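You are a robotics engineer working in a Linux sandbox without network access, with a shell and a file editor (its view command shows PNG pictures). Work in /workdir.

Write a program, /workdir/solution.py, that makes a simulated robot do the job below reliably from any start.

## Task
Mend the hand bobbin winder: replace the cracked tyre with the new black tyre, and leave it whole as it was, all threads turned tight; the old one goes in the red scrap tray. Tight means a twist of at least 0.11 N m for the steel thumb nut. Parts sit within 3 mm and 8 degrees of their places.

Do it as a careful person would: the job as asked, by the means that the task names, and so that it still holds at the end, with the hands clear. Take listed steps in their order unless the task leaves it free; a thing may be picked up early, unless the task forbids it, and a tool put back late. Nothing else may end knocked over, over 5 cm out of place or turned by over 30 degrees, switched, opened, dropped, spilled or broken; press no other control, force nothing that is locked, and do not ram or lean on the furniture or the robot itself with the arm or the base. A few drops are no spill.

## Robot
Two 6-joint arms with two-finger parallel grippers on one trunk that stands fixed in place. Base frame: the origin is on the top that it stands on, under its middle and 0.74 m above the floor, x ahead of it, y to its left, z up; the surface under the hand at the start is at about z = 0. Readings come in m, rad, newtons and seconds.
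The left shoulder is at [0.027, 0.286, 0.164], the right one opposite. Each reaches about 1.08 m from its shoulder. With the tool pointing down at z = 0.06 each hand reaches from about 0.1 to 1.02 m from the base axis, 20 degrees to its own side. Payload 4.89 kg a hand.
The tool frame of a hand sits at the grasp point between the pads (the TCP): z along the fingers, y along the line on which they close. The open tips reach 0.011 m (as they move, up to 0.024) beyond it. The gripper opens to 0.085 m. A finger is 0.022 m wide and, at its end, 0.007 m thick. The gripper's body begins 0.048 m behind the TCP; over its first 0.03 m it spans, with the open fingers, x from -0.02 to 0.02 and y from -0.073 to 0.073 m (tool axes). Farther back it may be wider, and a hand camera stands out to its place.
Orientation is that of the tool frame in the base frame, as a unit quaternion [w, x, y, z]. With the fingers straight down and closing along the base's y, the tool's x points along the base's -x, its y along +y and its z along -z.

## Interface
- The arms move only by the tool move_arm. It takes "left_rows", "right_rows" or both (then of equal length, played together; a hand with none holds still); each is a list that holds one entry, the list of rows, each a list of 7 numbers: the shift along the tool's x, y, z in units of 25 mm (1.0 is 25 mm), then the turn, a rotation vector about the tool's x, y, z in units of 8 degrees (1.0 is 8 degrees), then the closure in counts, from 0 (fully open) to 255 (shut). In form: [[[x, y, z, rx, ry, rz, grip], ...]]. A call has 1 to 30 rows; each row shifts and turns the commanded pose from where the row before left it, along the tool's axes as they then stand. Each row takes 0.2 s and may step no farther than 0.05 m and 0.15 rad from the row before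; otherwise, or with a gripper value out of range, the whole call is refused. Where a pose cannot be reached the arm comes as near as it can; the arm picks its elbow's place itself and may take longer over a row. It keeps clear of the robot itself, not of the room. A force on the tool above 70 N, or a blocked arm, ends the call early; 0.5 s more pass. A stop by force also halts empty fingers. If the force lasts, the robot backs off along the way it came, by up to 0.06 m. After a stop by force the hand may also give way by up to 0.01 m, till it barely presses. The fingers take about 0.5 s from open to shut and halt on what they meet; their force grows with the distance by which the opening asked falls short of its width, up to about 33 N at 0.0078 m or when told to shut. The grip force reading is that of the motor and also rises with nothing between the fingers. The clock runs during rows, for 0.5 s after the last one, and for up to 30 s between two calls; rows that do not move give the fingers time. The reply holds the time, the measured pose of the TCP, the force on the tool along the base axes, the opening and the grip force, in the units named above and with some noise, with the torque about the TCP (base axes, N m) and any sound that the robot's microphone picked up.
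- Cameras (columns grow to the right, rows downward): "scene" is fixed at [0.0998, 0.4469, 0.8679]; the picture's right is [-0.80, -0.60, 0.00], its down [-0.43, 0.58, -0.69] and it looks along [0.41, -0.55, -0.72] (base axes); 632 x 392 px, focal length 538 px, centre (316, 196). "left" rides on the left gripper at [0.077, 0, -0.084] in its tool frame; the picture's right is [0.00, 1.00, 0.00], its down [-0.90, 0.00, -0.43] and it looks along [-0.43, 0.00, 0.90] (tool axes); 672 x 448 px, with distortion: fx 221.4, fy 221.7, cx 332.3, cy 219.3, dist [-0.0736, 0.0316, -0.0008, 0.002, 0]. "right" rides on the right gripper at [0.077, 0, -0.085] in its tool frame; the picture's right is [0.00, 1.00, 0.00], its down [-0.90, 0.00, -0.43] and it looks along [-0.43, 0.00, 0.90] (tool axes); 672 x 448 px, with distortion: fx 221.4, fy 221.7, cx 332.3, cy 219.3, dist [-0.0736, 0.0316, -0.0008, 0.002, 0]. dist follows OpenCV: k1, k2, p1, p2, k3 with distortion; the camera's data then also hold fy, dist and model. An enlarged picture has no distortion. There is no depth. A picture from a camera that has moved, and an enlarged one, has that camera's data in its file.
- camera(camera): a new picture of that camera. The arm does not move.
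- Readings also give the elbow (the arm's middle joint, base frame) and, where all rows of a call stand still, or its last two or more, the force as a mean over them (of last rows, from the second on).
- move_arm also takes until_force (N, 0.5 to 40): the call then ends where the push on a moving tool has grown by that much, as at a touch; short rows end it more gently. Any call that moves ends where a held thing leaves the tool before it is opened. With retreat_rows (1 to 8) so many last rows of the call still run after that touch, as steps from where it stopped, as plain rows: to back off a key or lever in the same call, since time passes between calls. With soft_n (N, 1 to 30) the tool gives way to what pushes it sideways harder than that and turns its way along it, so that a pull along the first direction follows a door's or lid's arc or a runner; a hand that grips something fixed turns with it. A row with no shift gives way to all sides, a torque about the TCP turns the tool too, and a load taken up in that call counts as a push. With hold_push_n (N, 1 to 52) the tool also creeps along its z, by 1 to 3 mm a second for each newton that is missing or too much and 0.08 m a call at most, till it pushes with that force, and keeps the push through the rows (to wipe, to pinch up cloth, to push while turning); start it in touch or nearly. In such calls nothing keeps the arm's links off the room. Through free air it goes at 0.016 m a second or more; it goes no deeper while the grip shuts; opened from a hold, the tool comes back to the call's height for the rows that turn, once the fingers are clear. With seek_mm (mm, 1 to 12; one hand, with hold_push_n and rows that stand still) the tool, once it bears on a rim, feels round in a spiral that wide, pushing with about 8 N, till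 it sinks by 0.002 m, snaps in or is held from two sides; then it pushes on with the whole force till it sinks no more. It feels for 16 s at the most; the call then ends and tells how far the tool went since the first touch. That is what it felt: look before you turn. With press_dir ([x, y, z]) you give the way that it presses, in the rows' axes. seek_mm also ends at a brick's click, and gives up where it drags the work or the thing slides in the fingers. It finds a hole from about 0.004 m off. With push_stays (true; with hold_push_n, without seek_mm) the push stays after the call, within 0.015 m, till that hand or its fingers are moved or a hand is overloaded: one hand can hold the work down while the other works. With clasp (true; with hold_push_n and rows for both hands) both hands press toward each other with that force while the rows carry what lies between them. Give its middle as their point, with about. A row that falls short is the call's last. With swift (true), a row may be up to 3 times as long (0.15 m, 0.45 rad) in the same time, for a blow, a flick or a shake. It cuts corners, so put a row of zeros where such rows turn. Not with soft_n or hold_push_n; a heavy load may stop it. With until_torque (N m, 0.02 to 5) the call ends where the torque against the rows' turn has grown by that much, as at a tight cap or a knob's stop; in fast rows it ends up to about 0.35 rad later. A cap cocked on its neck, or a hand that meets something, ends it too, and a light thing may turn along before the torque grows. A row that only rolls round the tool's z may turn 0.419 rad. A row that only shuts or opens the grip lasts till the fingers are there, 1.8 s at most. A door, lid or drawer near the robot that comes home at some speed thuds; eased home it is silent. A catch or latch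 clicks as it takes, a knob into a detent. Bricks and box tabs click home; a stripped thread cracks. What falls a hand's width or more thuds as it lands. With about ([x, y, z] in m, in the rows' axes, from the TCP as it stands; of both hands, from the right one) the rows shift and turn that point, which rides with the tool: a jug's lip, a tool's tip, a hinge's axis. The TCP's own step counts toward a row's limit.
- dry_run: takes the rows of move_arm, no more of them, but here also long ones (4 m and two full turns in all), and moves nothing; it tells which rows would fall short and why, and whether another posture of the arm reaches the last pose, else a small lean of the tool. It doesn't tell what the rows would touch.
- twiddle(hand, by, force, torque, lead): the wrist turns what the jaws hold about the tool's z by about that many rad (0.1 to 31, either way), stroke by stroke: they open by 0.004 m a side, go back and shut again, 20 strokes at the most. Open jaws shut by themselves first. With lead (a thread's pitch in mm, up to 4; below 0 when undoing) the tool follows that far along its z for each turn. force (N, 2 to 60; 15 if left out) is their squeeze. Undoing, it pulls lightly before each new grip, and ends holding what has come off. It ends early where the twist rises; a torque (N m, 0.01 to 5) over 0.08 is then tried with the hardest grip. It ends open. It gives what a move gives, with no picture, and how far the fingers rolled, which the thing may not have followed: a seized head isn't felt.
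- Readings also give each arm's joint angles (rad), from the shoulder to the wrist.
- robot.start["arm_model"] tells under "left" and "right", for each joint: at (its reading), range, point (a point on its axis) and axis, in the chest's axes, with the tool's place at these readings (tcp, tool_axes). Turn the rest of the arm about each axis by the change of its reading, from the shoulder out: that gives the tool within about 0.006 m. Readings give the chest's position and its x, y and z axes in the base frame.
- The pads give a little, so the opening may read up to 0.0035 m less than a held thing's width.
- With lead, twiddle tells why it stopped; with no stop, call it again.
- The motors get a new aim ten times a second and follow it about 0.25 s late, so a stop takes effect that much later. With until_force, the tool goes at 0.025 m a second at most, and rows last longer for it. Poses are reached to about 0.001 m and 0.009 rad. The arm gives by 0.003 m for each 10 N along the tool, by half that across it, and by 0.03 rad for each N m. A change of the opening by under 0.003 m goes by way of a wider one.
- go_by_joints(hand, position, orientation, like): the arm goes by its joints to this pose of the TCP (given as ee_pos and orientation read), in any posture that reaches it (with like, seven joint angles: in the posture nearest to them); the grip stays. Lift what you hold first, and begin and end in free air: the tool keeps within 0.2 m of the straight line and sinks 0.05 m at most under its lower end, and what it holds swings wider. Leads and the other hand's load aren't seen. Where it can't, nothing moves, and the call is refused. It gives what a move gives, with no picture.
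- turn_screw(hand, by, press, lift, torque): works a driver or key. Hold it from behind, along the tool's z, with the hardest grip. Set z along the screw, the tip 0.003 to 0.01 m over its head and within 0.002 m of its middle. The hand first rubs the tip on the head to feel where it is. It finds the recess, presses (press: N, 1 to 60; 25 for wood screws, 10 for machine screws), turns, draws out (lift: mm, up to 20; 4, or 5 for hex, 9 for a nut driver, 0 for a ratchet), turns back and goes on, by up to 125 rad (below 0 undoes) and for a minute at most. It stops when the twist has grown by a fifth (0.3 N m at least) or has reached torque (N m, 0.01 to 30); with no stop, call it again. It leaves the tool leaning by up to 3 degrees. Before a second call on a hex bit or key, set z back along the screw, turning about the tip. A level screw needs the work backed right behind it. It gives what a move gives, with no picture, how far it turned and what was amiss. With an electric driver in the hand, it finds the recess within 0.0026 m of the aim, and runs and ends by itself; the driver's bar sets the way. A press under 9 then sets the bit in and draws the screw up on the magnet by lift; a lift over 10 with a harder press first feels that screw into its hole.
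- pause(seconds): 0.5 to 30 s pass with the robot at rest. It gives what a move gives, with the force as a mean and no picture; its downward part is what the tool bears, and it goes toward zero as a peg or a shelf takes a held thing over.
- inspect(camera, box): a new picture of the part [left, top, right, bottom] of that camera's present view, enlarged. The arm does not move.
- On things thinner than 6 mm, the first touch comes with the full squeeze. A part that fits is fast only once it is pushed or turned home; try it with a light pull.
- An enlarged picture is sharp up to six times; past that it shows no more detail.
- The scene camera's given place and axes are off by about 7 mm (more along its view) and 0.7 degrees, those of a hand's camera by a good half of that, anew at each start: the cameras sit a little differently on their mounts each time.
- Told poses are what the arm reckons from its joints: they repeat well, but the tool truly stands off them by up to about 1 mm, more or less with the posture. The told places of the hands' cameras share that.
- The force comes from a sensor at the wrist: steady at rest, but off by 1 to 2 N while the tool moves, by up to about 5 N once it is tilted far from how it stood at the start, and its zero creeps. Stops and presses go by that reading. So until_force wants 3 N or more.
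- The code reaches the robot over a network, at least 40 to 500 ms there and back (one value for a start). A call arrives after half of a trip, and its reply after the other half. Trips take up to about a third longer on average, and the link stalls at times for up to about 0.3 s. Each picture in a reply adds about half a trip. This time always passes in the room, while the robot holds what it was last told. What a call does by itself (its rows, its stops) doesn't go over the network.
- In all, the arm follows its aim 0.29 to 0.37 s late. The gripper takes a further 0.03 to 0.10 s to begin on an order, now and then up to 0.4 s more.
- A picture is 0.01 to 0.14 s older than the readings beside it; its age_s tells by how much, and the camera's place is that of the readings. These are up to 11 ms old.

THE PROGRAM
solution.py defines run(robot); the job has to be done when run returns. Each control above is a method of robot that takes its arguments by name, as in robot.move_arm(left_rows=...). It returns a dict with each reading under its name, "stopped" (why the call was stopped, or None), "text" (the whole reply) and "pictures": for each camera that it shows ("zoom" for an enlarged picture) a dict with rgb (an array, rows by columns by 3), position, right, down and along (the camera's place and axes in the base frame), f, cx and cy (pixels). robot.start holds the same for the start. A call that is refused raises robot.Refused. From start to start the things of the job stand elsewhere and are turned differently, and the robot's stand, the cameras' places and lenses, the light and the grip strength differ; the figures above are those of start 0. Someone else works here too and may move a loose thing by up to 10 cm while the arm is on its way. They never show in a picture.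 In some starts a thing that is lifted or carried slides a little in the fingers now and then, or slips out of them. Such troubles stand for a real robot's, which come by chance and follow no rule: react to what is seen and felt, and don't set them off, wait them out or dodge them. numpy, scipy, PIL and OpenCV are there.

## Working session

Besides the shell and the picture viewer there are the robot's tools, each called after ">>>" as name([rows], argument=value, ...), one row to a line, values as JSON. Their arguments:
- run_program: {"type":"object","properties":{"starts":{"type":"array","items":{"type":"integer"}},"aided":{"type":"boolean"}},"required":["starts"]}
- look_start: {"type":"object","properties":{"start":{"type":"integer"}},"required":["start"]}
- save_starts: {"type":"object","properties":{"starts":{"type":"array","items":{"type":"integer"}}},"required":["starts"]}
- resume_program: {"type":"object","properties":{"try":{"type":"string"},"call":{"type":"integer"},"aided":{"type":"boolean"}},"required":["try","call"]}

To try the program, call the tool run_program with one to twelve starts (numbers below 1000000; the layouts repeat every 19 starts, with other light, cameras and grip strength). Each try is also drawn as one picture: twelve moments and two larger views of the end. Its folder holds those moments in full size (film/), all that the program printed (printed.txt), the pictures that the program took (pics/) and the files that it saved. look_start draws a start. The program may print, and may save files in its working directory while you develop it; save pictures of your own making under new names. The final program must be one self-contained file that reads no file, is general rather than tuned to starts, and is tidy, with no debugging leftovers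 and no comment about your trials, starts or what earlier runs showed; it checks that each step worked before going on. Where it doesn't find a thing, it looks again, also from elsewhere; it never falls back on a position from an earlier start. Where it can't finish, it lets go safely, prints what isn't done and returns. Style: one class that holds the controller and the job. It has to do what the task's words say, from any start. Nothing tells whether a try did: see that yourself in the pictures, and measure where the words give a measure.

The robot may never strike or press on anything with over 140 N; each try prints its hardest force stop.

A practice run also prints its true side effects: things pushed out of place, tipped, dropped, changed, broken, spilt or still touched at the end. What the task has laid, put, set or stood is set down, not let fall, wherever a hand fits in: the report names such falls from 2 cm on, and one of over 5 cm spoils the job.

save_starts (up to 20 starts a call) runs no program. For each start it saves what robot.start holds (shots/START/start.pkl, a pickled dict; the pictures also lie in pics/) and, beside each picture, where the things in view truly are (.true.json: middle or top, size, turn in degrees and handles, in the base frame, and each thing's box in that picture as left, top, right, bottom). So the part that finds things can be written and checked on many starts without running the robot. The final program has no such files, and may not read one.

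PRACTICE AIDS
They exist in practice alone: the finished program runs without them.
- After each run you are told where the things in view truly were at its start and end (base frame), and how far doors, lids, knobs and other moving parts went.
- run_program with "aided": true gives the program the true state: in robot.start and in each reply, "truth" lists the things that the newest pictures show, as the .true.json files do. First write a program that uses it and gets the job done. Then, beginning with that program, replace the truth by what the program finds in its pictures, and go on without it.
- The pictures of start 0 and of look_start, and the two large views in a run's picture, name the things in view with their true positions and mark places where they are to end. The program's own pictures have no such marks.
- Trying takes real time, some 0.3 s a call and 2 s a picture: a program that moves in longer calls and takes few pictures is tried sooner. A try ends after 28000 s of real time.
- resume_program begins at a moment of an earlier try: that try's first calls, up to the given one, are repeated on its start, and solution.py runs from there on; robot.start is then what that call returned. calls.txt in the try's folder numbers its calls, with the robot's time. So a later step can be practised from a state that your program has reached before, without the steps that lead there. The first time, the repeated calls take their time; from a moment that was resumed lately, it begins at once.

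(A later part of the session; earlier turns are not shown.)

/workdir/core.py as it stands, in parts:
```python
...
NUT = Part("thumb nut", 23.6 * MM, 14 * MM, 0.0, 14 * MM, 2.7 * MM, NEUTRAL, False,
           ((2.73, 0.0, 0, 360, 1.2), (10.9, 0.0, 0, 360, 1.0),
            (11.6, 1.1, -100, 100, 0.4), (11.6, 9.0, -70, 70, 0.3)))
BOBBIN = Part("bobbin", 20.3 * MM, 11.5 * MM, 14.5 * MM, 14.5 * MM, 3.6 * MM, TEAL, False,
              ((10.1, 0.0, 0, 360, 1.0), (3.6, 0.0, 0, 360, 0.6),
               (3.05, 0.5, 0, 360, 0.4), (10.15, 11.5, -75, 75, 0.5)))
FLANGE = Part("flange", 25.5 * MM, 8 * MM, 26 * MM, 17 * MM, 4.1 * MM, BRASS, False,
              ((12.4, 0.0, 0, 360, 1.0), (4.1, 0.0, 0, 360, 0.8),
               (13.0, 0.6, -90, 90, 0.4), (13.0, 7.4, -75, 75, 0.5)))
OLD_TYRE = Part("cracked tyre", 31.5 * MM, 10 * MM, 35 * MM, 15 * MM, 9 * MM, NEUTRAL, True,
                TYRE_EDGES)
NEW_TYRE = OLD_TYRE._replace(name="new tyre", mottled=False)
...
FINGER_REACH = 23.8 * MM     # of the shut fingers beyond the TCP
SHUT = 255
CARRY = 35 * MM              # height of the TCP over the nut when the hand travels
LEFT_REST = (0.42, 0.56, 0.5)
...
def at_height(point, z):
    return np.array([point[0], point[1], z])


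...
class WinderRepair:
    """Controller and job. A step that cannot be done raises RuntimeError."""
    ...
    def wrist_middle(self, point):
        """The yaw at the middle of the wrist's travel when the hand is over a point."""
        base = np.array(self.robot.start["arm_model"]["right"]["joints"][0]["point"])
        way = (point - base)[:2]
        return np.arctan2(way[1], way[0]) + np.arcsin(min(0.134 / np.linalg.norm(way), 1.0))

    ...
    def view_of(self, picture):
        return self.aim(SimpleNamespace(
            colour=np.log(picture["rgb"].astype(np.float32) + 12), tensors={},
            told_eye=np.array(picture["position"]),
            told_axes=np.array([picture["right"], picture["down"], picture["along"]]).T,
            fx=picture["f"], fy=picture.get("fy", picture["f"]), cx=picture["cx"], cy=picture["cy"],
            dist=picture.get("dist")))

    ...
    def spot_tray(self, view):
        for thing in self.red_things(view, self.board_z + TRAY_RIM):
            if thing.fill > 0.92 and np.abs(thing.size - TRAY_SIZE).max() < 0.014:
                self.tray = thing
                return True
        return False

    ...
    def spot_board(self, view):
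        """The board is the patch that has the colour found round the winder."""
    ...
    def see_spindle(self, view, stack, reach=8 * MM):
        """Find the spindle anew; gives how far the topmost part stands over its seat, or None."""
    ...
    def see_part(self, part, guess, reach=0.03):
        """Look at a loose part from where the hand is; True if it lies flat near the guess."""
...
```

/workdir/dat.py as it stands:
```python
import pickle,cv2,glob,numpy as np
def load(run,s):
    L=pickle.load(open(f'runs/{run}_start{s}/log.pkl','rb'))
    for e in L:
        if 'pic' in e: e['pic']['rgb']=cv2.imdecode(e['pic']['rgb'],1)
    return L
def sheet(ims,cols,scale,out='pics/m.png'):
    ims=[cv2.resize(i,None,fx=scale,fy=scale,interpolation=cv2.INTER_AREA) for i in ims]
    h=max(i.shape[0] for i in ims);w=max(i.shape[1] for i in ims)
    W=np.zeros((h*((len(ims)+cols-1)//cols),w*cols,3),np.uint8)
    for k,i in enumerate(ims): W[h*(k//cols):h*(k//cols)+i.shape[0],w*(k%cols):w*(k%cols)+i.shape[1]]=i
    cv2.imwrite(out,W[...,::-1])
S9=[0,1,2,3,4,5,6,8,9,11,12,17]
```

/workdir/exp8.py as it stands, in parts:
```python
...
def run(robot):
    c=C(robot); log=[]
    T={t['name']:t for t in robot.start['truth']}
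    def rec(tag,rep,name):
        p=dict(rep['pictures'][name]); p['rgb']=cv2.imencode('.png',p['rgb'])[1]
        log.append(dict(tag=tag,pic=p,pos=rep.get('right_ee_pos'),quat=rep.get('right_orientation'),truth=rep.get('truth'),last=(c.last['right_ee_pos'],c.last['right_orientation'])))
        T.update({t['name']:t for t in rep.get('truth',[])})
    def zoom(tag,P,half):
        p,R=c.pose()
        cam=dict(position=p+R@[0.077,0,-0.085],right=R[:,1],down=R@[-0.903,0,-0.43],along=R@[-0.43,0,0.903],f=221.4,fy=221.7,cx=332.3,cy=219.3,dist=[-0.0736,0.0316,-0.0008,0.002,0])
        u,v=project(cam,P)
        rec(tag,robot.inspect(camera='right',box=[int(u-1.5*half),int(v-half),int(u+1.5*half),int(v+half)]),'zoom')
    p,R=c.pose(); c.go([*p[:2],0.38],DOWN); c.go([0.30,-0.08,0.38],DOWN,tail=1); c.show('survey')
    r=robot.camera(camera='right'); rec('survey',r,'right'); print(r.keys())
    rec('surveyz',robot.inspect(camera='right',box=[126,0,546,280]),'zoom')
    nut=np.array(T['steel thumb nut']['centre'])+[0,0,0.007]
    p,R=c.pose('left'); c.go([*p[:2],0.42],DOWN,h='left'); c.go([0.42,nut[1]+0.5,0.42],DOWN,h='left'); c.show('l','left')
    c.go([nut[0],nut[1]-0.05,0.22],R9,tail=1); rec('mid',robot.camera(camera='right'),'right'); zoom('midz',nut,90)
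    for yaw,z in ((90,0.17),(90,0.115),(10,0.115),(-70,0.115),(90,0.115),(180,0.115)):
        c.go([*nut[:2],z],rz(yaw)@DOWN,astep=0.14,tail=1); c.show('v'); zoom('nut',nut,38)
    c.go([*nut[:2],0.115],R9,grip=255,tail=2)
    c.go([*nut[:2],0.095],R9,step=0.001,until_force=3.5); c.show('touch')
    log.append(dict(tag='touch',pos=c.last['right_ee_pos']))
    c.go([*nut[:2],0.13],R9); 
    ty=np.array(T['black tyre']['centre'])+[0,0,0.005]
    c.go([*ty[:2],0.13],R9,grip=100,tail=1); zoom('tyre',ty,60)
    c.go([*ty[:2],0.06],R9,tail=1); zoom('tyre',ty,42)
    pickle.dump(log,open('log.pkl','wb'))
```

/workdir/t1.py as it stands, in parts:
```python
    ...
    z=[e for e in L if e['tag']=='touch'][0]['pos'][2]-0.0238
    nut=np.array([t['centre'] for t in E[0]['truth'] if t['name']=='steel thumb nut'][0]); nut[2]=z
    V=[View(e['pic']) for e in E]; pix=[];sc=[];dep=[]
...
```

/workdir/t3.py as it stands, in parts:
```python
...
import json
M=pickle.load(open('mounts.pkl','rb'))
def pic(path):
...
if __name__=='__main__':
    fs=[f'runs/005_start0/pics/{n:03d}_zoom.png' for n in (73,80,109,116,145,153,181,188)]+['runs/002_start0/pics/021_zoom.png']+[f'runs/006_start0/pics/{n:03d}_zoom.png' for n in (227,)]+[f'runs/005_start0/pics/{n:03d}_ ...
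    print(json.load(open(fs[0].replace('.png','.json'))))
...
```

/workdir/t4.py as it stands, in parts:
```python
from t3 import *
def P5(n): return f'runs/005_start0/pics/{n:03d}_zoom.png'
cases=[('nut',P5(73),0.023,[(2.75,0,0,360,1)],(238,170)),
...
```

```bash
cd /workdir && python3 - <<'E'
s=open('core.py').read()
s=s.replace('''base = np.array(self.robot.start["arm_model"]["right"]["joints"][0]["point"])
        way = (point - base)[:2]
        return np.arctan2(way[1], way[0]) + np.arcsin(min(0.134 / np.linalg.norm(way), 1.0))''','''way = (point - self.robot.start["arm_model"]["right"]["point"][0])[:2]
        return np.arctan2(way[1], way[0]) - np.arcsin(min(WRIST_OFFSET / np.linalg.norm(way), 1.0))''')
s=s.replace("SHUT = 255\n","WRIST_OFFSET = 0.134         # how far the hand hangs to the left of the arm's plane\nSHUT = 255\n")
open('core.py','w').write(s)
E
cat > devtail.py <<'E'


# ======== development only ========
import time as _time, pickle as _pickle, traceback as _tb
np.set_printoptions(precision=4, suppress=True, linewidth=200)
def _fmt(x):
    if isinstance(x, (float, np.floating)): return f"{x:.3f}"
    if isinstance(x, np.ndarray): return str(np.round(x, 4 if np.abs(x).max() < 0.9 else 2).tolist())
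    if isinstance(x, (list, tuple)): return "[" + " ".join(_fmt(v) for v in x) + "]"
    return str(x)
class _Spy:
    def __init__(s, robot):
        s._r = robot; s.start = robot.start; s.Refused = robot.Refused; s.f = open("log.txt", "w", buffering=1); s.n = 0; s.t = 0; s.job = None; s.states = {}
    def __getattr__(s, name):
        def call(**kw):
            s.n += 1
            if name in ("inspect", "camera") and s.job is not None:
                s.states[s.n] = {k: v for k, v in vars(s.job).items() if k not in ("robot", "lens", "overview", "reading", "places", "stack", "held")}
                s.states[s.n] = _pickle.loads(_pickle.dumps(s.states[s.n]))
                s.states[s.n].update(reading={k: v for k, v in s.job.reading.items() if k not in ("pictures", "truth", "arm_model")}, places={p.name: t for p, t in s.job.places.items()}, stack=[p.name for p in s.job.stack], held=s.job.held and s.job.held.name)
            r = getattr(s._r, name)(**kw)
            s.t = r.get("time_s", s.t)
            if "right_ee_pos" in r and name != "dry_run":
                rows = kw.get("right_rows")
                s.f.write(f"  #{s.n} {name} t={s.t} n={len(rows[0]) if rows else ''} p={r['right_ee_pos']} j7={r['right_joint angles'][6]} F={r['right_ft_force']} Tz={r['right_ft_torque'][2]} gap={r['right_finger_gap']}"
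                          + (f" STOP {r['stopped']}" if r["stopped"] else "") + (f" rolled {r.get('fingers rolled')}" if name == "twiddle" else "") + "".join(f" {k}={v}" for k, v in r.items() if "sound" in k or "heard" in k) + "\n")
            elif name == "dry_run":
                s.f.write(f"  #{s.n} dry {r['text'][:100]!r}\n")
            else:
                s.f.write(f"  #{s.n} {name} " + " ".join(f"{t['name'].replace('steel thumb ','')}{t['centre']}/{t.get('tilt')}" for t in r.get("truth") or [] if any(k in t["name"] for k in ("nut", "tyre", "flange", "teal"))) + "\n")
            return r
        return call
def run(robot):
    spy = _Spy(robot)
    WinderRepair.note = lambda self, *a: spy.f.write(f"{spy.t:.0f}s " + " ".join(_fmt(v) for v in a) + "\n")
    job = WinderRepair(spy); spy.job = job
    try:
        job.run()
    except Exception:
        print(_tb.format_exc()[-900:]); spy.f.write(_tb.format_exc())
    _pickle.dump(spy.states, open("states.pkl", "wb"))
E
cat > t7.py <<'E'
import pickle,json,cv2,numpy as np,time
from core import *
from types import SimpleNamespace
from dat import load,S9
np.set_printoptions(precision=4, suppress=True, linewidth=200)
st=pickle.load(open('shots/0/start.pkl','rb'))
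M=pickle.load(open('mounts.pkl','rb'))
J=WinderRepair(SimpleNamespace(start=st)); J.note=lambda *a: print(*[np.round(x,4) if isinstance(x,(float,np.floating,np.ndarray)) else x for x in a])
def pic(path):
    j=json.load(open(path.replace('.png','.json'))); j['rgb']=cv2.imread(path)[...,::-1]; return j
J.mount=M[0]; J.spindle=np.array([0.373,-0.036,0.0802]); J.facing=np.pi/2
L=load('009',0); v=J.view_of(L[0]['pic']); J.white=np.median(v.colour,(0,1))
print(J.spot_board(v),J.board,J.spot_tray(v),J.tray)
P5=lambda n:J.view_of(pic(f'runs/005_start0/pics/{n:03d}_zoom.png')); P6=lambda n:J.view_of(pic(f'runs/006_start0/pics/{n:03d}_zoom.png'))
t=time.time()
for v,stack in ((J.view_of(L[5]['pic']),[OLD_TYRE,FLANGE,BOBBIN,NUT]),(P5(80),[OLD_TYRE,FLANGE,BOBBIN]),(P5(116),[OLD_TYRE,FLANGE]),(P5(153),[OLD_TYRE]),(P5(185),[]),(P6(227),[NEW_TYRE]),(P6(242),[NEW_TYRE,FLANGE]),(P6(257),[NEW_TYRE,FLANGE,BOBBIN]),(P6(269),[NEW_TYRE,FLANGE,BOBBIN,NUT])):
    J.spindle=np.array([0.373,-0.036,0.0802]); J.see_spindle(v,stack)
print('wrong ones')
for v,stack in ((P5(80),[OLD_TYRE,FLANGE,BOBBIN,NUT]),(P5(116),[OLD_TYRE,FLANGE,BOBBIN]),(P5(153),[OLD_TYRE,FLANGE]),(P5(185),[OLD_TYRE]),(P6(227),[NEW_TYRE,FLANGE]),(P6(227),[]),(P6(242),[NEW_TYRE])):
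    J.spindle=np.array([0.373,-0.036,0.0802]); J.see_spindle(v,stack)
print(time.time()-t)
J.spindle=np.array([0.373,-0.036,0.0802])
for n,part,g in ((73,NUT,(0.43,-0.15)),(109,BOBBIN,(0.37,-0.15)),(145,FLANGE,(0.31,-0.15)),(181,OLD_TYRE,(0.31,-0.21)),(181,NEW_TYRE,(0.31,-0.21)),(145,NUT,(0.31,-0.15)),(73,FLANGE,(0.43,-0.15))):
    J.zoom=lambda *a:P5(n); print(J.see_part(part,at_height(g,0.02)))
for s in S9:
    L=load('009',s); J.mount=M[s]; v=J.view_of(L[0]['pic']); J.white=np.median(v.colour,(0,1))
    T={t['name']:t for t in L[0]['truth']}; J.spindle=at_height(T['steel thumb nut']['centre'],0.0802)
    J.spot_board(v);J.spot_tray(v); print(s,J.board.middle,J.board.size,J.tray.middle,J.tray.size,T['black tyre']['centre'])
    J.zoom=lambda *a:J.view_of(L[-2]['pic']); J.see_part(NEW_TYRE,np.array(T['black tyre']['centre']))
print(time.time()-t)
E
python3 t7.py
```

```text
True namespace(middle=array([ 0.3738, -0.0053,  0.    ]), size=array([0.7186, 0.3241]), angle=np.float64(1.5530677626736995), fill=np.float64(0.9863948060050131)) True namespace(middle=array([0.391, 0.229, 0.   ]), size=array([0.118, 0.094]), angle=np.float64(1.5707963267948966), fill=np.float64(0.9651997746677071))
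spindle ['cracked tyre', 'flange', 'bobbin', 'thumb nut'] [ 0.3728 -0.0358  0.0802] 0.4192 0.4338 0.2553 0.0
spindle ['cracked tyre', 'flange', 'bobbin'] [ 0.3724 -0.0358  0.0802] 0.4714 0.4172 0.4993 0.0
spindle ['cracked tyre', 'flange'] [ 0.3725 -0.0362  0.0802] 0.5438 0.5552 0.5467 0.0
spindle ['cracked tyre'] [ 0.3724 -0.036   0.0802] 0.4923 0.5546 0.5725 0.0
spindle [] [ 0.3724 -0.0361  0.0802] 0.3891 1.0 0.3785 0.0
spindle ['new tyre'] [ 0.3726 -0.0363  0.0802] 0.3904 0.4229 0.3849 0.0
spindle ['new tyre', 'flange'] [ 0.3727 -0.0358  0.0802] 0.474 0.5638 0.2835 0.0
spindle ['new tyre', 'flange', 'bobbin'] [ 0.3726 -0.0359  0.0802] 0.4747 0.5268 0.4292 0.0
spindle ['new tyre', 'flange', 'bobbin', 'thumb nut'] [ 0.3718 -0.0361  0.0802] 0.451 0.5483 0.0535 4.0
wrong ones
spindle ['cracked tyre', 'flange', 'bobbin', 'thumb nut'] [ 0.3725 -0.0358  0.0802] 0.1753 0.001 0.5184 2.0
spindle ['cracked tyre', 'flange', 'bobbin'] [ 0.3725 -0.0362  0.0802] 0.2276 -0.0217 0.5607 0.0
spindle ['cracked tyre', 'flange'] [ 0.3724 -0.036   0.0802] 0.1768 -0.0061 0.5786 0.0
spindle ['cracked tyre'] [ 0.3724 -0.036   0.0802] 0.1647 0.0727 0.3544 0.0
spindle ['new tyre', 'flange'] [ 0.3728 -0.0439  0.0802] 0.1221 0.1384 0.037 0.0
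spindle [] [ 0.3723 -0.0364  0.0802] 0.2988 1.0 0.3358 0.0
spindle ['new tyre'] [ 0.3726 -0.0361  0.0802] 0.1895 0.2076 0.3802 0.0
1.5359530448913574
part thumb nut [ 0.4292 -0.149   0.0237] 0.5501
colour thumb nut [-0.0403  0.0771] 0.0291 0.5195
True
part bobbin [ 0.3703 -0.1494  0.0212] 0.6109
colour bobbin [-0.5294  0.0646] 0.0142 -0.2805
True
part flange [ 0.3097 -0.1489  0.0177] 0.6168
colour flange [ 0.1792 -0.8   ] 0.0225 0.0427
True
part cracked tyre [ 0.3095 -0.2094  0.0197] 0.4887
colour cracked tyre [0.0062 0.0017] 0.2186 -0.3941
True
part new tyre [ 0.3095 -0.2094  0.0197] 0.4887
colour new tyre [0.0062 0.0017] 0.2186 -0.3941
False
part thumb nut [ 0.3094 -0.1533  0.0237] 0.2837
colour thumb nut [ 0.1847 -0.8017] 0.0355 -0.0169
False
part flange [ 0.4295 -0.1466  0.0177] 0.1695
False
0 [ 0.3738 -0.0053  0.    ] [0.7186 0.3241] [0.391 0.229 0.   ] [0.118 0.094] [0.356, -0.264, 0.014]
part new tyre [ 0.356  -0.2635  0.0197] 0.7157
colour new tyre [-0.0236  0.0714] 0.0146 -1.1053
1 [0.323 0.046 0.   ] [0.716 0.318] [0.341 0.28  0.   ] [0.12 0.09] [0.238, -0.21, 0.014]
part new tyre [ 0.2372 -0.2094  0.0197] 0.7426
colour new tyre [-0.0266  0.0573] 0.0131 -1.2438
2 [0.322 0.1   0.   ] [0.72 0.32] [0.341 0.333 0.   ] [0.122 0.09 ] [0.277, -0.038, 0.014]
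part new tyre [ 0.2762 -0.0375  0.0197] 0.7612
colour new tyre [-0.0349  0.0529] 0.0133 -1.2689
3 [ 0.37  -0.105  0.   ] [0.714 0.32 ] [0.387 0.133 0.   ] [0.114 0.094] [0.27, -0.102, 0.014]
part new tyre [ 0.2707 -0.103   0.0197] 0.752
colour new tyre [-0.0239  0.075 ] 0.0185 -1.1134
4 [ 0.321 -0.053  0.   ] [0.714 0.314] [0.338 0.184 0.   ] [0.116 0.092] [0.365, -0.3, 0.014]
part new tyre [ 0.3649 -0.3     0.0197] 0.7265
colour new tyre [-0.0463  0.0779] 0.0165 -1.0879
5 [0.222 0.003 0.   ] [0.726 0.32 ] [0.241 0.238 0.   ] [0.12 0.09] [0.246, -0.126, 0.014]
part new tyre [ 0.2459 -0.1253  0.0197] 0.71
colour new tyre [-0.051   0.0635] 0.0176 -1.2377
6 [ 0.271 -0.003  0.   ] [0.714 0.318] [0.289 0.231 0.   ] [0.118 0.09 ] [0.221, -0.2, 0.014]
part new tyre [ 0.22   -0.2     0.0197] 0.6159
colour new tyre [-0.0374  0.0634] 0.0113 -1.2637
8 [ 0.322  -0.0051  0.    ] [0.7114 0.3161] [0.342 0.229 0.   ] [0.118 0.092] [0.22, -0.129, 0.014]
part new tyre [ 0.2211 -0.1299  0.0197] 0.5134
colour new tyre [-0.0341  0.0841] 0.0155 -1.3165
9 [ 0.271 -0.003  0.   ] [0.718 0.318] [0.292 0.231 0.   ] [0.118 0.092] [0.195, -0.272, 0.014]
part new tyre [ 0.1952 -0.2726  0.0197] 0.7297
colour new tyre [-0.0509  0.0756] 0.0196 -1.3172
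11 [ 0.3717 -0.102   0.    ] [0.7188 0.3182] [0.39  0.135 0.   ] [0.114 0.092] [0.47, -0.047, 0.014]
part new tyre [ 0.47   -0.0481  0.0197] 0.7634
colour new tyre [-0.0335  0.0673] 0.0202 -1.3061
12 [ 0.3197 -0.0042  0.    ] [0.7171 0.3163] [0.34  0.231 0.   ] [0.118 0.092] [0.204, -0.187, 0.014]
part new tyre [ 0.2034 -0.1884  0.0197] 0.7627
colour new tyre [-0.0375  0.0723] 0.0172 -1.3739
17 [ 0.3224 -0.1018  0.    ] [0.7194 0.319 ] [0.344 0.136 0.   ] [0.116 0.092] [0.283, -0.371, 0.014]
part new tyre [ 0.2826 -0.3713  0.0197] 0.7006
colour new tyre [-0.0368  0.0705] 0.0104 -1.177
5.5372254848480225
```

```bash
cd /workdir && sed -i 's/np.abs(thing.size - TRAY_SIZE).max() < 0.014/np.abs(thing.size - TRAY_SIZE - 0.005).max() < 0.015/' core.py && cat core.py devtail.py > solution.py
```

```text
(no output)
```

>>> run_program(starts=[0,5,9,11], aided=true)

```text
start 0: the program ran to its end; ended at 895 s after 403 calls; force stops 0; side effects: none; picture: runs/011_start0/film.png
truly, at the start (base frame, m): drive wheel middle [0.373, 0.03, 0.054], turned -90.0 degrees; black tyre middle [0.356, -0.264, 0.014], turned -54.0 degrees; brass flange middle [0.373, -0.036, 0.05], turned -90.0 degrees; teal bobbin middle [0.373, -0.036, 0.059], turned -90.0 degrees; axle cap middle [0.373, 0.03, 0.058], turned -90.0 degrees; steel thumb nut middle [0.373, -0.036, 0.073], turned -90.0 degrees; cracked tyre middle [0.373, -0.037, 0.04], turned -90.0 degrees; scrap top [0.393, 0.24, 0.013], turned -90.0 degrees; hand winder leaflet middle [0.641, 0.0, 0.133], turned -90.0 degrees; red scrap tray middle [0.393, 0.24, 0.02], turned -90.0 degrees; pink baby t-shirt middle [0.427, -0.497, 0.033], its own corners (two of the hem, then the upper outer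 ends) [[0.461, -0.473, 0.007], [0.477, -0.539, 0.002], [0.463, -0.559, 0.001], [0.359, -0.442, 0.001]], the middle of its top edge [0.447, -0.535, 0.041], 21% lying open; hand winder base middle [0.373, 0.0, 0.043], turned -90.0 degrees; cream project board middle [0.373, 0.0, 0.005], turned -90.0 degrees
truly, at the end (base frame, m): drive wheel middle [0.372, 0.029, 0.054], turned -91.0 degrees; black tyre middle [0.371, -0.037, 0.04], turned -78.0 degrees; brass flange middle [0.371, -0.037, 0.05], turned -100.0 degrees; teal bobbin middle [0.371, -0.038, 0.059], turned -93.0 degrees; axle cap middle [0.372, 0.029, 0.058], turned -91.0 degrees; steel thumb nut middle [0.371, -0.038, 0.073], turned -101.0 degrees; cracked tyre middle [0.395, 0.241, 0.018], turned -37.0 degrees; scrap top [0.393, 0.24, 0.013], turned -90.0 degrees; hand winder base middle [0.372, -0.001, 0.043], turned -91.0 degrees; cream project board middle [0.373, 0.0, 0.005], turned -90.0 degrees; hand winder leaflet middle [0.641, 0.0, 0.133], turned -90.0 degrees; red scrap tray middle [0.393, 0.24, 0.02], turned -90.0 degrees
Done: find the winder and the tray
Done: line up the camera
Done: find the new tyre
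Done: take off the nut
Done: take off the bobbin
Done: take off the flange
Done: lay the cracked tyre in the tray
Done: put on the new tyre
Done: put back the flange
Done: put back the bobbin
Done: put back the nut
Done: tighten the nut

start 5: the program ran to its end; ended at 373 s after 125 calls; force stops 0; side effects: none; picture: runs/011_start5/film.png
truly, at the start (base frame, m): drive wheel middle [0.223, 0.03, 0.054], turned -90.0 degrees; black tyre middle [0.246, -0.126, 0.014], turned -88.0 degrees; brass flange middle [0.223, -0.036, 0.05], turned -90.0 degrees; teal bobbin middle [0.223, -0.036, 0.059], turned -90.0 degrees; axle cap middle [0.223, 0.03, 0.058], turned -90.0 degrees; steel thumb nut middle [0.223, -0.036, 0.073], turned -90.0 degrees; cracked tyre middle [0.223, -0.037, 0.04], turned -90.0 degrees; scrap top [0.243, 0.24, 0.013], turned -90.0 degrees; hand winder leaflet middle [0.491, 0.0, 0.133], turned -90.0 degrees; red scrap tray middle [0.243, 0.24, 0.02], turned -90.0 degrees; pink baby t-shirt middle [0.277, -0.497, 0.033], its own corners (two of the hem, then the upper outer ends) [[0.311, -0.473, 0.007], [0.327, -0.539, 0.002], [0.313, -0.559, 0.001], [0.209, -0.442, 0.001]], the middle of its top edge [0.297, -0.535, 0.041], 21% lying open; hand winder base middle [0.223, 0.0, 0.043], turned -90.0 degrees
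truly, at the end (base frame, m): drive wheel middle [0.223, 0.03, 0.054], turned -90.0 degrees; winder pulley middle [0.223, -0.037, 0.038], turned -90.0 degrees; black tyre middle [0.246, -0.126, 0.014], turned -88.0 degrees; brass flange middle [0.283, -0.186, 0.013], turned -108.0 degrees; teal bobbin middle [0.223, -0.197, 0.015], turned -95.0 degrees; axle cap middle [0.223, 0.03, 0.058], turned -90.0 degrees; steel thumb nut middle [0.183, -0.145, 0.016], turned -86.0 degrees; cracked tyre middle [0.314, -0.137, 0.014], turned -63.0 degrees; scrap top [0.243, 0.24, 0.013], turned -90.0 degrees; hand winder leaflet middle [0.491, 0.0, 0.133], turned -90.0 degrees; hand winder base middle [0.223, 0.0, 0.043], turned -90.0 degrees; cream project board middle [0.223, 0.0, 0.005], turned -90.0 degrees; pink baby t-shirt middle [0.277, -0.497, 0.033], its own corners (two of the hem, then the upper outer ends) [[0.311, -0.473, 0.007], [0.327, -0.539, 0.002], [0.313, -0.559, 0.001], [0.209, -0.442, 0.001]], the middle of its top edge [0.297, -0.535, 0.041], 21% lying open; red scrap tray middle [0.243, 0.24, 0.02], turned -90.0 degrees
Done: find the winder and the tray
Done: line up the camera
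Done: find the new tyre
Done: take off the nut
Done: take off the bobbin
Done: take off the flange
Stopped: the tray was not found. Not done: lay the cracked tyre in the tray, put on the new tyre, put back the flange, put back the bobbin, put back the nut, tighten the nut.

start 9: the program ran to its end; ended at 1112 s after 597 calls; force stops 0; side effects: none; picture: runs/011_start9/film.png
truly, at the start (base frame, m): drive wheel middle [0.273, 0.03, 0.054], turned -90.0 degrees; black tyre middle [0.195, -0.272, 0.014], turned 45.0 degrees; brass flange middle [0.273, -0.036, 0.05], turned -90.0 degrees; teal bobbin middle [0.273, -0.036, 0.059], turned -90.0 degrees; axle cap middle [0.273, 0.03, 0.058], turned -90.0 degrees; steel thumb nut middle [0.273, -0.036, 0.073], turned -90.0 degrees; cracked tyre middle [0.273, -0.037, 0.04], turned -90.0 degrees; scrap top [0.293, 0.24, 0.013], turned -90.0 degrees; hand winder leaflet middle [0.541, 0.0, 0.133], turned -90.0 degrees; hand winder base middle [0.273, 0.0, 0.043], turned -90.0 degrees; cream project board middle [0.273, 0.0, 0.005], turned -90.0 degrees; pink baby t-shirt middle [0.327, -0.497, 0.033], its own corners (two of the hem, then the upper outer ends) [[0.361, -0.473, 0.007], [0.377, -0.539, 0.002], [0.363, -0.559, 0.001], [0.259, -0.442, 0.001]], the middle of its top edge [0.347, -0.535, 0.041], 21% lying open; red scrap tray middle [0.293, 0.24, 0.02], turned -90.0 degrees
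truly, at the end (base frame, m): drive wheel middle [0.273, 0.03, 0.054], turned -90.0 degrees; black tyre middle [0.272, -0.037, 0.04], turned 15.0 degrees; brass flange middle [0.272, -0.037, 0.05], turned -89.0 degrees; teal bobbin middle [0.272, -0.037, 0.059], turned -92.0 degrees; axle cap middle [0.273, 0.03, 0.058], turned -90.0 degrees; steel thumb nut middle [0.273, -0.147, 0.016], turned -85.0 degrees; cracked tyre middle [0.293, 0.24, 0.018], turned -30.0 degrees; scrap top [0.293, 0.24, 0.013], turned -90.0 degrees; hand winder base middle [0.273, 0.0, 0.043], turned -90.0 degrees; cream project board middle [0.273, 0.0, 0.005], turned -90.0 degrees; hand winder leaflet middle [0.541, 0.0, 0.133], turned -90.0 degrees; pink baby t-shirt middle [0.327, -0.497, 0.033], its own corners (two of the hem, then the upper outer ends) [[0.361, -0.473, 0.007], [0.377, -0.539, 0.002], [0.363, -0.559, 0.001], [0.259, -0.442, 0.001]], the middle of its top edge [0.347, -0.535, 0.041], 21% lying open
Done: find the winder and the tray
Done: line up the camera
Done: find the new tyre
Done: take off the nut
Done: take off the bobbin
Done: take off the flange
Done: lay the cracked tyre in the tray
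Done: put on the new tyre
Done: put back the flange
Done: put back the bobbin
Stopped: the thumb nut could not be put on the spindle. Not done: put back the nut, tighten the nut.

start 11: the program ran to its end; ended at 663 s after 229 calls; force stops 0; side effects: none; picture: runs/011_start11/film.png
truly, at the start (base frame, m): drive wheel middle [0.373, -0.07, 0.054], turned -90.0 degrees; black tyre middle [0.47, -0.047, 0.014], turned 136.0 degrees; brass flange middle [0.373, -0.136, 0.05], turned -90.0 degrees; teal bobbin middle [0.373, -0.136, 0.059], turned -90.0 degrees; axle cap middle [0.373, -0.07, 0.058], turned -90.0 degrees; steel thumb nut middle [0.373, -0.136, 0.073], turned -90.0 degrees; cracked tyre middle [0.373, -0.137, 0.04], turned -90.0 degrees; scrap top [0.393, 0.14, 0.013], turned -90.0 degrees; hand winder leaflet middle [0.646, -0.037, 0.133], turned -89.0 degrees; red scrap tray middle [0.393, 0.14, 0.02], turned -90.0 degrees; hand winder base middle [0.373, -0.1, 0.043], turned -90.0 degrees; cream project board middle [0.373, -0.1, 0.005], turned -90.0 degrees; yellow baby t-shirt middle [0.426, 0.404, 0.032], its own corners (two of the hem, then the upper outer ends) [[0.479, 0.438, 0.002], [0.443, 0.413, 0.002], [0.351, 0.453, 0.006], [0.472, 0.314, 0.001]], the middle of its top edge [0.35, 0.356, 0.008], 24% lying open; pink baby t-shirt middle [0.427, -0.597, 0.033], its own corners (two of the hem, then the upper outer ends) [[0.461, -0.573, 0.007], [0.477, -0.639, 0.002], [0.463, -0.659, 0.001], [0.359, -0.542, 0.001]], the middle of its top edge [0.447, -0.635, 0.041], 21% lying open
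truly, at the end (base frame, m): drive wheel middle [0.372, -0.071, 0.054], turned -91.0 degrees; black tyre middle [0.37, -0.138, 0.04], turned -153.0 degrees; brass flange middle [0.371, -0.138, 0.05], turned -91.0 degrees; teal bobbin middle [0.37, -0.138, 0.059], turned -91.0 degrees; axle cap middle [0.372, -0.071, 0.058], turned -91.0 degrees; steel thumb nut middle [0.37, -0.138, 0.073], turned -81.0 degrees; cracked tyre middle [0.394, 0.139, 0.018], turned -143.0 degrees; scrap top [0.393, 0.14, 0.013], turned -90.0 degrees; hand winder base middle [0.371, -0.101, 0.043], turned -91.0 degrees; cream project board middle [0.373, -0.1, 0.005], turned -90.0 degrees; hand winder leaflet middle [0.646, -0.037, 0.133], turned -89.0 degrees; red scrap tray middle [0.393, 0.14, 0.02], turned -90.0 degrees
Done: find the winder and the tray
Done: line up the camera
Done: find the new tyre
Done: take off the nut
Done: take off the bobbin
Done: take off the flange
Done: lay the cracked tyre in the tray
Done: put on the new tyre
Done: put back the flange
Done: put back the bobbin
Done: put back the nut
Done: tighten the nut
```

```bash
cd /workdir && for s in 0; do echo == $s; grep -v '^  #' runs/011_start$s/log.txt | cut -c1-170 | grep -v colour | head -90; done; echo == 5;  grep -n -A14 'spindle \[cracked tyre\]' runs/011_start5/log.txt | cut -c1-220 | head -30
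```

```text
== 0
12s winder [0.37, 0.024, 0.0] [0.371, -0.04, 0.0795] 0.541
17s sighting [0.3733, -0.0377, 0.0786] 0.554
20s sighting [0.3745, -0.037, 0.0778] 0.440
28s sighting [0.3711, -0.0315, 0.0861] 0.344
34s sighting [0.3729, -0.0379, 0.082] 0.431
44s mount [-0.72, 3.16, -2.88, 3.6, 5.42, 1.61] [0.3729, -0.0359, 0.0803] 0.102 True
49s sightings new tyre [[0.750 [0.353, -0.262, 0.02]] [0.230 [0.349, -0.262, 0.02]] [0.190 [0.41, -0.076, 0.039]]]
49s sightings new tyre [[0.350 [0.375, -0.041, 0.039]] [0.250 [0.375, 0.033, 0.053]] [0.220 [0.374, 0.063, 0.053]]]
49s sightings new tyre [[0.210 [0.411, 0.076, 0.039]] [0.200 [0.366, 0.196, 0.024]] [0.190 [0.332, 0.077, 0.039]]]
57s part new tyre [0.3558, -0.2635, 0.0198] 0.646
62s spindle [cracked tyre flange bobbin thumb nut] [0.3729, -0.0359, 0.0803] 0.475 0.436 0.267 0.000
276s set down thumb nut [0.353, 0.1051, 0.6001]
279s part thumb nut [0.3726, -0.145, 0.0238] 0.600
284s spindle [cracked tyre flange bobbin] [0.372, -0.0365, 0.0803] 0.467 0.461 0.437 0.000
304s set down bobbin [-0.447, 0.6451, -0.1999]
306s part bobbin [0.4317, -0.1562, 0.0213] 0.630
311s spindle [cracked tyre flange] [0.3719, -0.0367, 0.0803] 0.505 0.526 0.461 0.000
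331s set down flange [0.143, -0.2449, 0.2001]
334s part flange [0.311, -0.1572, 0.0178] 0.620
339s spindle [cracked tyre] [0.372, -0.0365, 0.0803] 0.413 0.450 0.429 0.000
354s tray namespace(middle=array([0.394, 0.241, 0.   ]), size=array([0.106, 0.088]), angle=np.float64(1.5707963267948966), fill=np.float64(0.9828467365241096)) 0.035
360s set down cracked tyre [-0.3, 0.0999, -0.1999]
363s part cracked tyre [0.3946, 0.2412, 0.0238] 0.441
371s part new tyre [0.356, -0.2634, 0.0198] 0.650
387s in hand new tyre [1.01, -0.03, 0.0] 0.447 4.000 [0.3537, 0.4074, 0.4475, 0.3817, 0.3308, 0.3161, 0.2211]
387s spindle [] [0.372, -0.0362, 0.0803] 0.460 1.000 0.616 0.000
399s threaded new tyre [0.82, 0.27, 11.7] [-0.100 0.000 1.000]
407s set down new tyre [-0.007, 0.8051, 0.7001]
410s part new tyre [0.3818, -0.2064, 0.0198] 0.565
414s part new tyre [0.3817, -0.2062, 0.0198] 0.658
428s in hand new tyre [0.2592, 0.0451, -0.0002] 0.457 4.000 [0.3517, 0.4093, 0.4567, 0.3802, 0.3223, 0.3252, 0.2358]
428s spindle [] [0.3719, -0.0361, 0.0803] 0.433 1.000 0.548 0.000
437s threaded new tyre [0.41, 0.22, 1.2] [0.400 -0.400 0.900]
442s spindle [new tyre] [0.3721, -0.0361, 0.0803] 0.366 0.427 0.339 0.000
446s part flange [0.3111, -0.157, 0.0178] 0.675
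462s in hand flange [0.3265, 0.6866, -0.0024] 0.503 0.000 [0.503, 0.4053, 0.4682, 0.3768, 0.385, 0.2907, 0.2851]
462s spindle [new tyre] [0.3719, -0.036, 0.0803] 0.417 0.484 0.552 0.000
471s threaded flange [0.2353, -0.2782, 0.1002] [0.400 -0.800 0.500]
476s spindle [new tyre flange] [0.3719, -0.0364, 0.0803] 0.456 0.523 0.287 0.000
479s part bobbin [0.4316, -0.156, 0.0213] 0.667
495s in hand bobbin [1.57, 0.62, -0.01] 0.430 4.000 [0.3926, 0.409, 0.4299, 0.3425, 0.3345, 0.279, 0.22]
495s spindle [new tyre flange] [0.3719, -0.0361, 0.0803] 0.475 0.550 0.440 0.000
503s threaded bobbin [-0.31, -0.03, 23.4] [0.500 -1.100 -0.400]
510s set down bobbin [-0.637, -0.0049, 0.4001]
513s part bobbin [0.4313, -0.1567, 0.0213] 0.627
518s part bobbin [0.4313, -0.1563, 0.0213] 0.671
534s in hand bobbin [-0.4546, 0.4049, 0.0012] 0.536 0.000 [0.5356, 0.486, 0.4591, 0.3887, 0.3378, 0.3416, 0.2466]
534s spindle [new tyre flange] [0.3717, -0.0358, 0.0803] 0.452 0.536 0.422 0.000
544s threaded bobbin [0.42, 0.31, -1.8] [-0.500 -1.200 2.900]
548s spindle [new tyre flange bobbin] [0.3722, -0.0368, 0.0803] 0.398 0.483 0.302 0.000
552s part thumb nut [0.3726, -0.1448, 0.0238] 0.599
565s in hand thumb nut [0.8555, 0.2746, 0.0007] 0.514 0.000 [0.5145, 0.4352, 0.4839, 0.3625, 0.3868, 0.2937, 0.3058]
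565s spindle [new tyre flange bobbin] [0.3723, -0.0358, 0.0803] 0.439 0.400 0.541 0.000
573s threaded thumb nut [-0.01, -0.79, 5.4] [0.300 -1.500 0.100]
580s set down thumb nut [-0.047, -0.4449, 0.4001]
583s part thumb nut [0.372, -0.147, 0.0238] 0.598
588s part thumb nut [0.372, -0.1465, 0.0238] 0.601
603s in hand thumb nut [1.19, 0.47, -0.01] 0.504 0.000 [0.5035, 0.4208, 0.4905, 0.3471, 0.3998, 0.2893, 0.3102]
603s spindle [new tyre flange bobbin] [0.3722, -0.0361, 0.0803] 0.426 0.404 0.537 0.000
608s threaded thumb nut [0.27, -0.09, 5.4] [0.200 -1.500 -0.300]
615s set down thumb nut [0.403, 0.0551, 0.4001]
618s part thumb nut [0.3721, -0.1469, 0.0238] 0.598
623s part thumb nut [0.3721, -0.1469, 0.0238] 0.621
634s in hand thumb nut [0.3758, 0.3743, -0.0011] 0.519 0.000 [0.5187, 0.4349, 0.493, 0.3628, 0.3902, 0.293, 0.3118]
634s spindle [new tyre flange bobbin] [0.3723, -0.036, 0.0803] 0.437 0.438 0.505 0.000
643s threaded thumb nut [-0.4, 0.14, 5.0] [0.300 -0.800 -1.200]
650s set down thumb nut [0.633, 0.3151, 0.3001]
653s part thumb nut [0.3724, -0.1464, 0.0238] 0.598
658s part thumb nut [0.3727, -0.1462, 0.0238] 0.600
673s in hand thumb nut [0.8941, 0.3839, 0.0033] 0.510 0.000 [0.5095, 0.4377, 0.4837, 0.3681, 0.3879, 0.301, 0.3173]
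673s spindle [new tyre flange bobbin] [0.3723, -0.0361, 0.0803] 0.427 0.406 0.507 0.000
681s threaded thumb nut [0.08, -0.33, 5.4] [0.500 -1.600 -0.100]
689s set down thumb nut [0.533, 0.4251, 0.6001]
692s part thumb nut [0.3722, -0.1463, 0.0238] 0.596
696s part thumb nut [0.3722, -0.146, 0.0238] 0.606
712s in hand thumb nut [0.7425, 0.3848, 0.0005] 0.520 0.000 [0.5204, 0.4619, 0.4835, 0.3674, 0.3885, 0.3062, 0.3143]
712s spindle [new tyre flange bobbin] [0.3721, -0.0362, 0.0803] 0.438 0.399 0.534 0.000
718s threaded thumb nut [-0.2466, -0.6657, 0.3002] [0.300 -1.200 -0.200]
723s spindle [new tyre flange bobbin thumb nut] [0.3721, -0.0363, 0.0803] 0.504 0.522 0.075 4.000
726s spindle [new tyre flange bobbin thumb nut] [0.3721, -0.036, 0.0803] 0.509 0.528 0.105 4.000
893s spindle [new tyre flange bobbin thumb nut] [0.3709, -0.0373, 0.0803] 0.420 0.454 0.242 0.000
== 5
121:339s spindle [cracked tyre] [0.2228, -0.0358, 0.0806] 0.413 0.475 0.483 0.000
122-  #98 move_arm t=340.3 n=1 p=[0.2229, -0.0361, 0.1154] j7=-0.73 F=[0.4, 0.0, -0.6] Tz=0.01 gap=0.0441
123-  #99 move_arm t=341.8 n=3 p=[0.223, -0.0357, 0.0798] j7=-0.724 F=[0.2, 0.0, -0.2] Tz=0.01 gap=0.0435
124-  #100 move_arm t=343.0 n=2 p=[0.2223, -0.0361, 0.0753] j7=-0.728 F=[0.1, 0.5, 0.2] Tz=0.01 gap=0.0435
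125-  #101 move_arm t=344.3 n=2 p=[0.2232, -0.0357, 0.0753] j7=-0.728 F=[0.2, 0.6, -0.4] Tz=0.02 gap=0.0441
126-  #102 move_arm t=345.5 n=2 p=[0.2221, -0.0361, 0.075] j7=-0.726 F=[0.4, 0.3, -0.2] Tz=0.01 gap=0.0441
127-  #103 move_arm t=346.8 n=2 p=[0.2235, -0.0355, 0.0763] j7=-0.73 F=[0.3, 0.1, -0.7] Tz=0.01 gap=0.0441
128-  #104 move_arm t=348.8 n=6 p=[0.2235, -0.0356, 0.0602] j7=-0.728 F=[0.3, 0.2, 0.2] Tz=0.02 gap=0.0435
129-  #105 move_arm t=350.0 n=1 p=[0.2234, -0.0355, 0.0602] j7=-0.73 F=[-1.8, -0.5, 0.5] Tz=0.02 gap=0.0312
130-  #106 move_arm t=353.3 n=12 p=[0.2231, -0.0358, 0.1156] j7=-0.728 F=[0.4, 0.5, -0.3] Tz=-0.01 gap=0.0312
131-  #107 move_arm t=355.9 n=12 p=[0.2367, 0.2174, 0.115] j7=-0.475 F=[0.2, 0.3, -0.6] Tz=0.0 gap=0.0312
132-  #108 camera black tyre[0.246, -0.126, 0.014]/0 brass flange[0.283, -0.186, 0.013]/0 teal bobbin[0.223, -0.197, 0.015]/0 nut[0.183, -0.145, 0.016]/0 cracked tyre[0.237, 0.216, 0.095]/1
133-  #109 move_arm t=357.2 n=6 p=[0.2366, 0.2173, 0.115] j7=-0.475 F=[0.1, 0.0, -0.8] Tz=0.0 gap=0.0312
134-  #110 camera black tyre[0.246, -0.126, 0.014]/0 brass flange[0.283, -0.186, 0.013]/0 teal bobbin[0.223, -0.197, 0.015]/0 nut[0.183, -0.145, 0.016]/0 cracked tyre[0.237, 0.216, 0.095]/1
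135-  #111 move_arm t=358.5 n=10 p=[0.2366, 0.2173, 0.115] j7=-0.475 F=[0.0, 0.3, -0.5] Tz=0.0 gap=0.0312
```

```bash
cd /workdir && for s in 9 11; do echo == $s; grep -E 'in hand|threaded|mount' runs/011_start$s/log.txt | cut -c1-190; done; grep -h twiddle runs/011_start11/log.txt | cut -c1-230
```

```text
== 9
47s mount [1.38, -0.15, 2.89, -2.59, -4.86, -2.8] [0.2739, -0.0373, 0.08] 0.061 True
503s in hand new tyre [-0.15, -0.56, 0.002] 0.457 0.000 [0.4575, 0.4151, 0.4455, 0.3654, 0.348, 0.307, 0.3018]
513s threaded new tyre [-0.19, 0.23, 9.0] [0.000 0.500 0.600]
546s in hand new tyre [0.492, -0.7086, -0.0017] 0.439 0.000 [0.4392, 0.4167, 0.4184, 0.3755, 0.3428, 0.3041, 0.2853]
561s threaded new tyre [0.81, 0.27, 10.6] [0.900 0.000 0.800]
596s in hand new tyre [-0.0024, -0.86, 0.0012] 0.522 0.000 [0.5219, 0.4462, 0.3985, 0.3692, 0.3357, 0.2982, 0.2561]
612s threaded new tyre [0.4112, 0.1463, -0.2] [0.800 0.000 0.800]
642s in hand flange [0.6836, -0.6361, 0.0018] 0.412 0.000 [0.4119, 0.3188, 0.4043, 0.2802, 0.3084, 0.2262, 0.2173]
652s threaded flange [0.4, 0.07, 29.6] [0.600 -0.200 0.600]
688s in hand flange [0.4951, -0.8972, 0.0025] 0.361 0.000 [0.3614, 0.3002, 0.3584, 0.2495, 0.2929, 0.2139, 0.1954]
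696s threaded flange [0.45, -0.15, 30.8] [0.100 -1.000 0.400]
731s in hand flange [0.2225, -0.8994, 0.0035] 0.394 0.000 [0.3945, 0.3109, 0.3858, 0.2724, 0.2889, 0.2228, 0.2086]
744s threaded flange [0.4821, -0.2584, 0.1001] [0.500 0.100 0.700]
769s in hand bobbin [0.49, -0.56, 0.003] 0.420 0.000 [0.4201, 0.3605, 0.3514, 0.323, 0.2693, 0.2841, 0.2351]
776s threaded bobbin [0.57, 0.09, 10.7] [0.000 -0.700 0.400]
814s in hand bobbin [1.5, -0.87, 0.01] 0.350 0.000 [0.3499, 0.3483, 0.3566, 0.2777, 0.2537, 0.2646, 0.2038]
821s threaded bobbin [0.61, -0.34, 12.8] [0.400 -0.900 0.700]
858s in hand bobbin [0.068, -0.7102, 0.0016] 0.440 0.000 [0.4397, 0.3642, 0.3563, 0.3127, 0.271, 0.2813, 0.2166]
872s threaded bobbin [-0.05, 0.16, -1.2] [0.900 -0.300 0.600]
901s in hand thumb nut [0.64, -0.86, 0.0046] 0.400 0.000 [0.4004, 0.3465, 0.394, 0.2894, 0.2963, 0.2364, 0.2516]
911s threaded thumb nut [0.41, 0.56, 5.4] [0.700 -1.200 -0.200]
944s in hand thumb nut [-0.1899, -0.0405, -0.0005] 0.369 0.000 [0.3688, 0.3235, 0.3739, 0.2904, 0.2915, 0.242, 0.2515]
954s threaded thumb nut [0.23, -0.54, 5.3] [0.300 -0.800 0.500]
991s in hand thumb nut [1.8, -0.5, -0.0] 0.384 0.000 [0.384, 0.3382, 0.3699, 0.3008, 0.2869, 0.2654, 0.2521]
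1002s threaded thumb nut [-0.36, -0.64, 4.8] [1.100 -0.500 -0.900]
1038s in hand thumb nut [1.91, -0.56, -0.01] 0.390 0.000 [0.3895, 0.3317, 0.3866, 0.2973, 0.297, 0.2717, 0.2526]
1049s threaded thumb nut [-0.41, -0.61, 5.9] [1.600 -1.100 0.000]
1086s in hand thumb nut [0.75, -1.09, -0.0] 0.412 0.000 [0.4122, 0.3595, 0.3816, 0.3046, 0.2885, 0.2545, 0.2506]
1096s threaded thumb nut [0.72, -0.16, 4.8] [1.800 -0.800 0.900]
== 11
39s mount [-2.72, 1.15, -4.55, 5.64, 3.11, 2.58] [0.3729, -0.1373, 0.0803] 0.079 True
372s in hand new tyre [0.0038, 0.19, 0.0005] 0.606 0.000 [0.6058, 0.5816, 0.4237, 0.4451, 0.3178, 0.3272, 0.239]
383s threaded new tyre [0.0679, -0.0372, 0.1001] [-0.100 0.900 1.000]
404s in hand flange [-0.0369, 0.2205, 0.0012] 0.567 0.000 [0.567, 0.4782, 0.4233, 0.4008, 0.3399, 0.2999, 0.255]
416s threaded flange [0.7679, 0.2531, -0.2997] [-1.000 -0.200 0.900]
440s in hand bobbin [0.0017, 0.11, -0.0002] 0.596 0.000 [0.5961, 0.5573, 0.449, 0.4093, 0.3448, 0.3277, 0.2587]
451s threaded bobbin [-0.2953, 0.2827, -0.3999] [-0.600 -0.200 1.100]
475s in hand thumb nut [-0.103, 0.4118, -0.0002] 0.465 0.000 [0.4652, 0.459, 0.3949, 0.3878, 0.3306, 0.3181, 0.2759]
483s threaded thumb nut [0.1734, 0.0336, 0.5004] [-0.500 0.100 0.600]
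  #40 twiddle t=137.4 n= p=[0.373, -0.1369, 0.0962] j7=-2.71 F=[-0.2, 0.4, 0.0] Tz=0.02 gap=0.0359 rolled -14.155
  #41 twiddle t=199.5 n= p=[0.3725, -0.137, 0.0972] j7=-2.714 F=[-0.7, 0.4, 0.2] Tz=0.02 gap=0.0367 rolled -12.566
  #42 twiddle t=258.9 n= p=[0.3712, -0.137, 0.1042] j7=-2.705 F=[-0.4, 0.7, -0.3] Tz=0.01 gap=0.024 STOP it has come off its thread and is still held rolled -12.566
  #222 twiddle t=565.2 n= p=[0.3718, -0.137, 0.0973] j7=2.69 F=[-0.3, -0.3, 0.7] Tz=0.02 gap=0.0356 rolled 19.548
  #223 twiddle t=626.8 n= p=[0.3706, -0.1376, 0.0949] j7=2.686 F=[-0.5, 0.6, 0.3] Tz=0.02 gap=0.0365 rolled 15.708
  #224 twiddle t=652.9 n= p=[0.3702, -0.1377, 0.0943] j7=1.557 F=[-0.6, 0.4, 0.2] Tz=0.01 gap=0.0351 STOP the twist at the wrist rose to the torque asked for rolled 2.531
```

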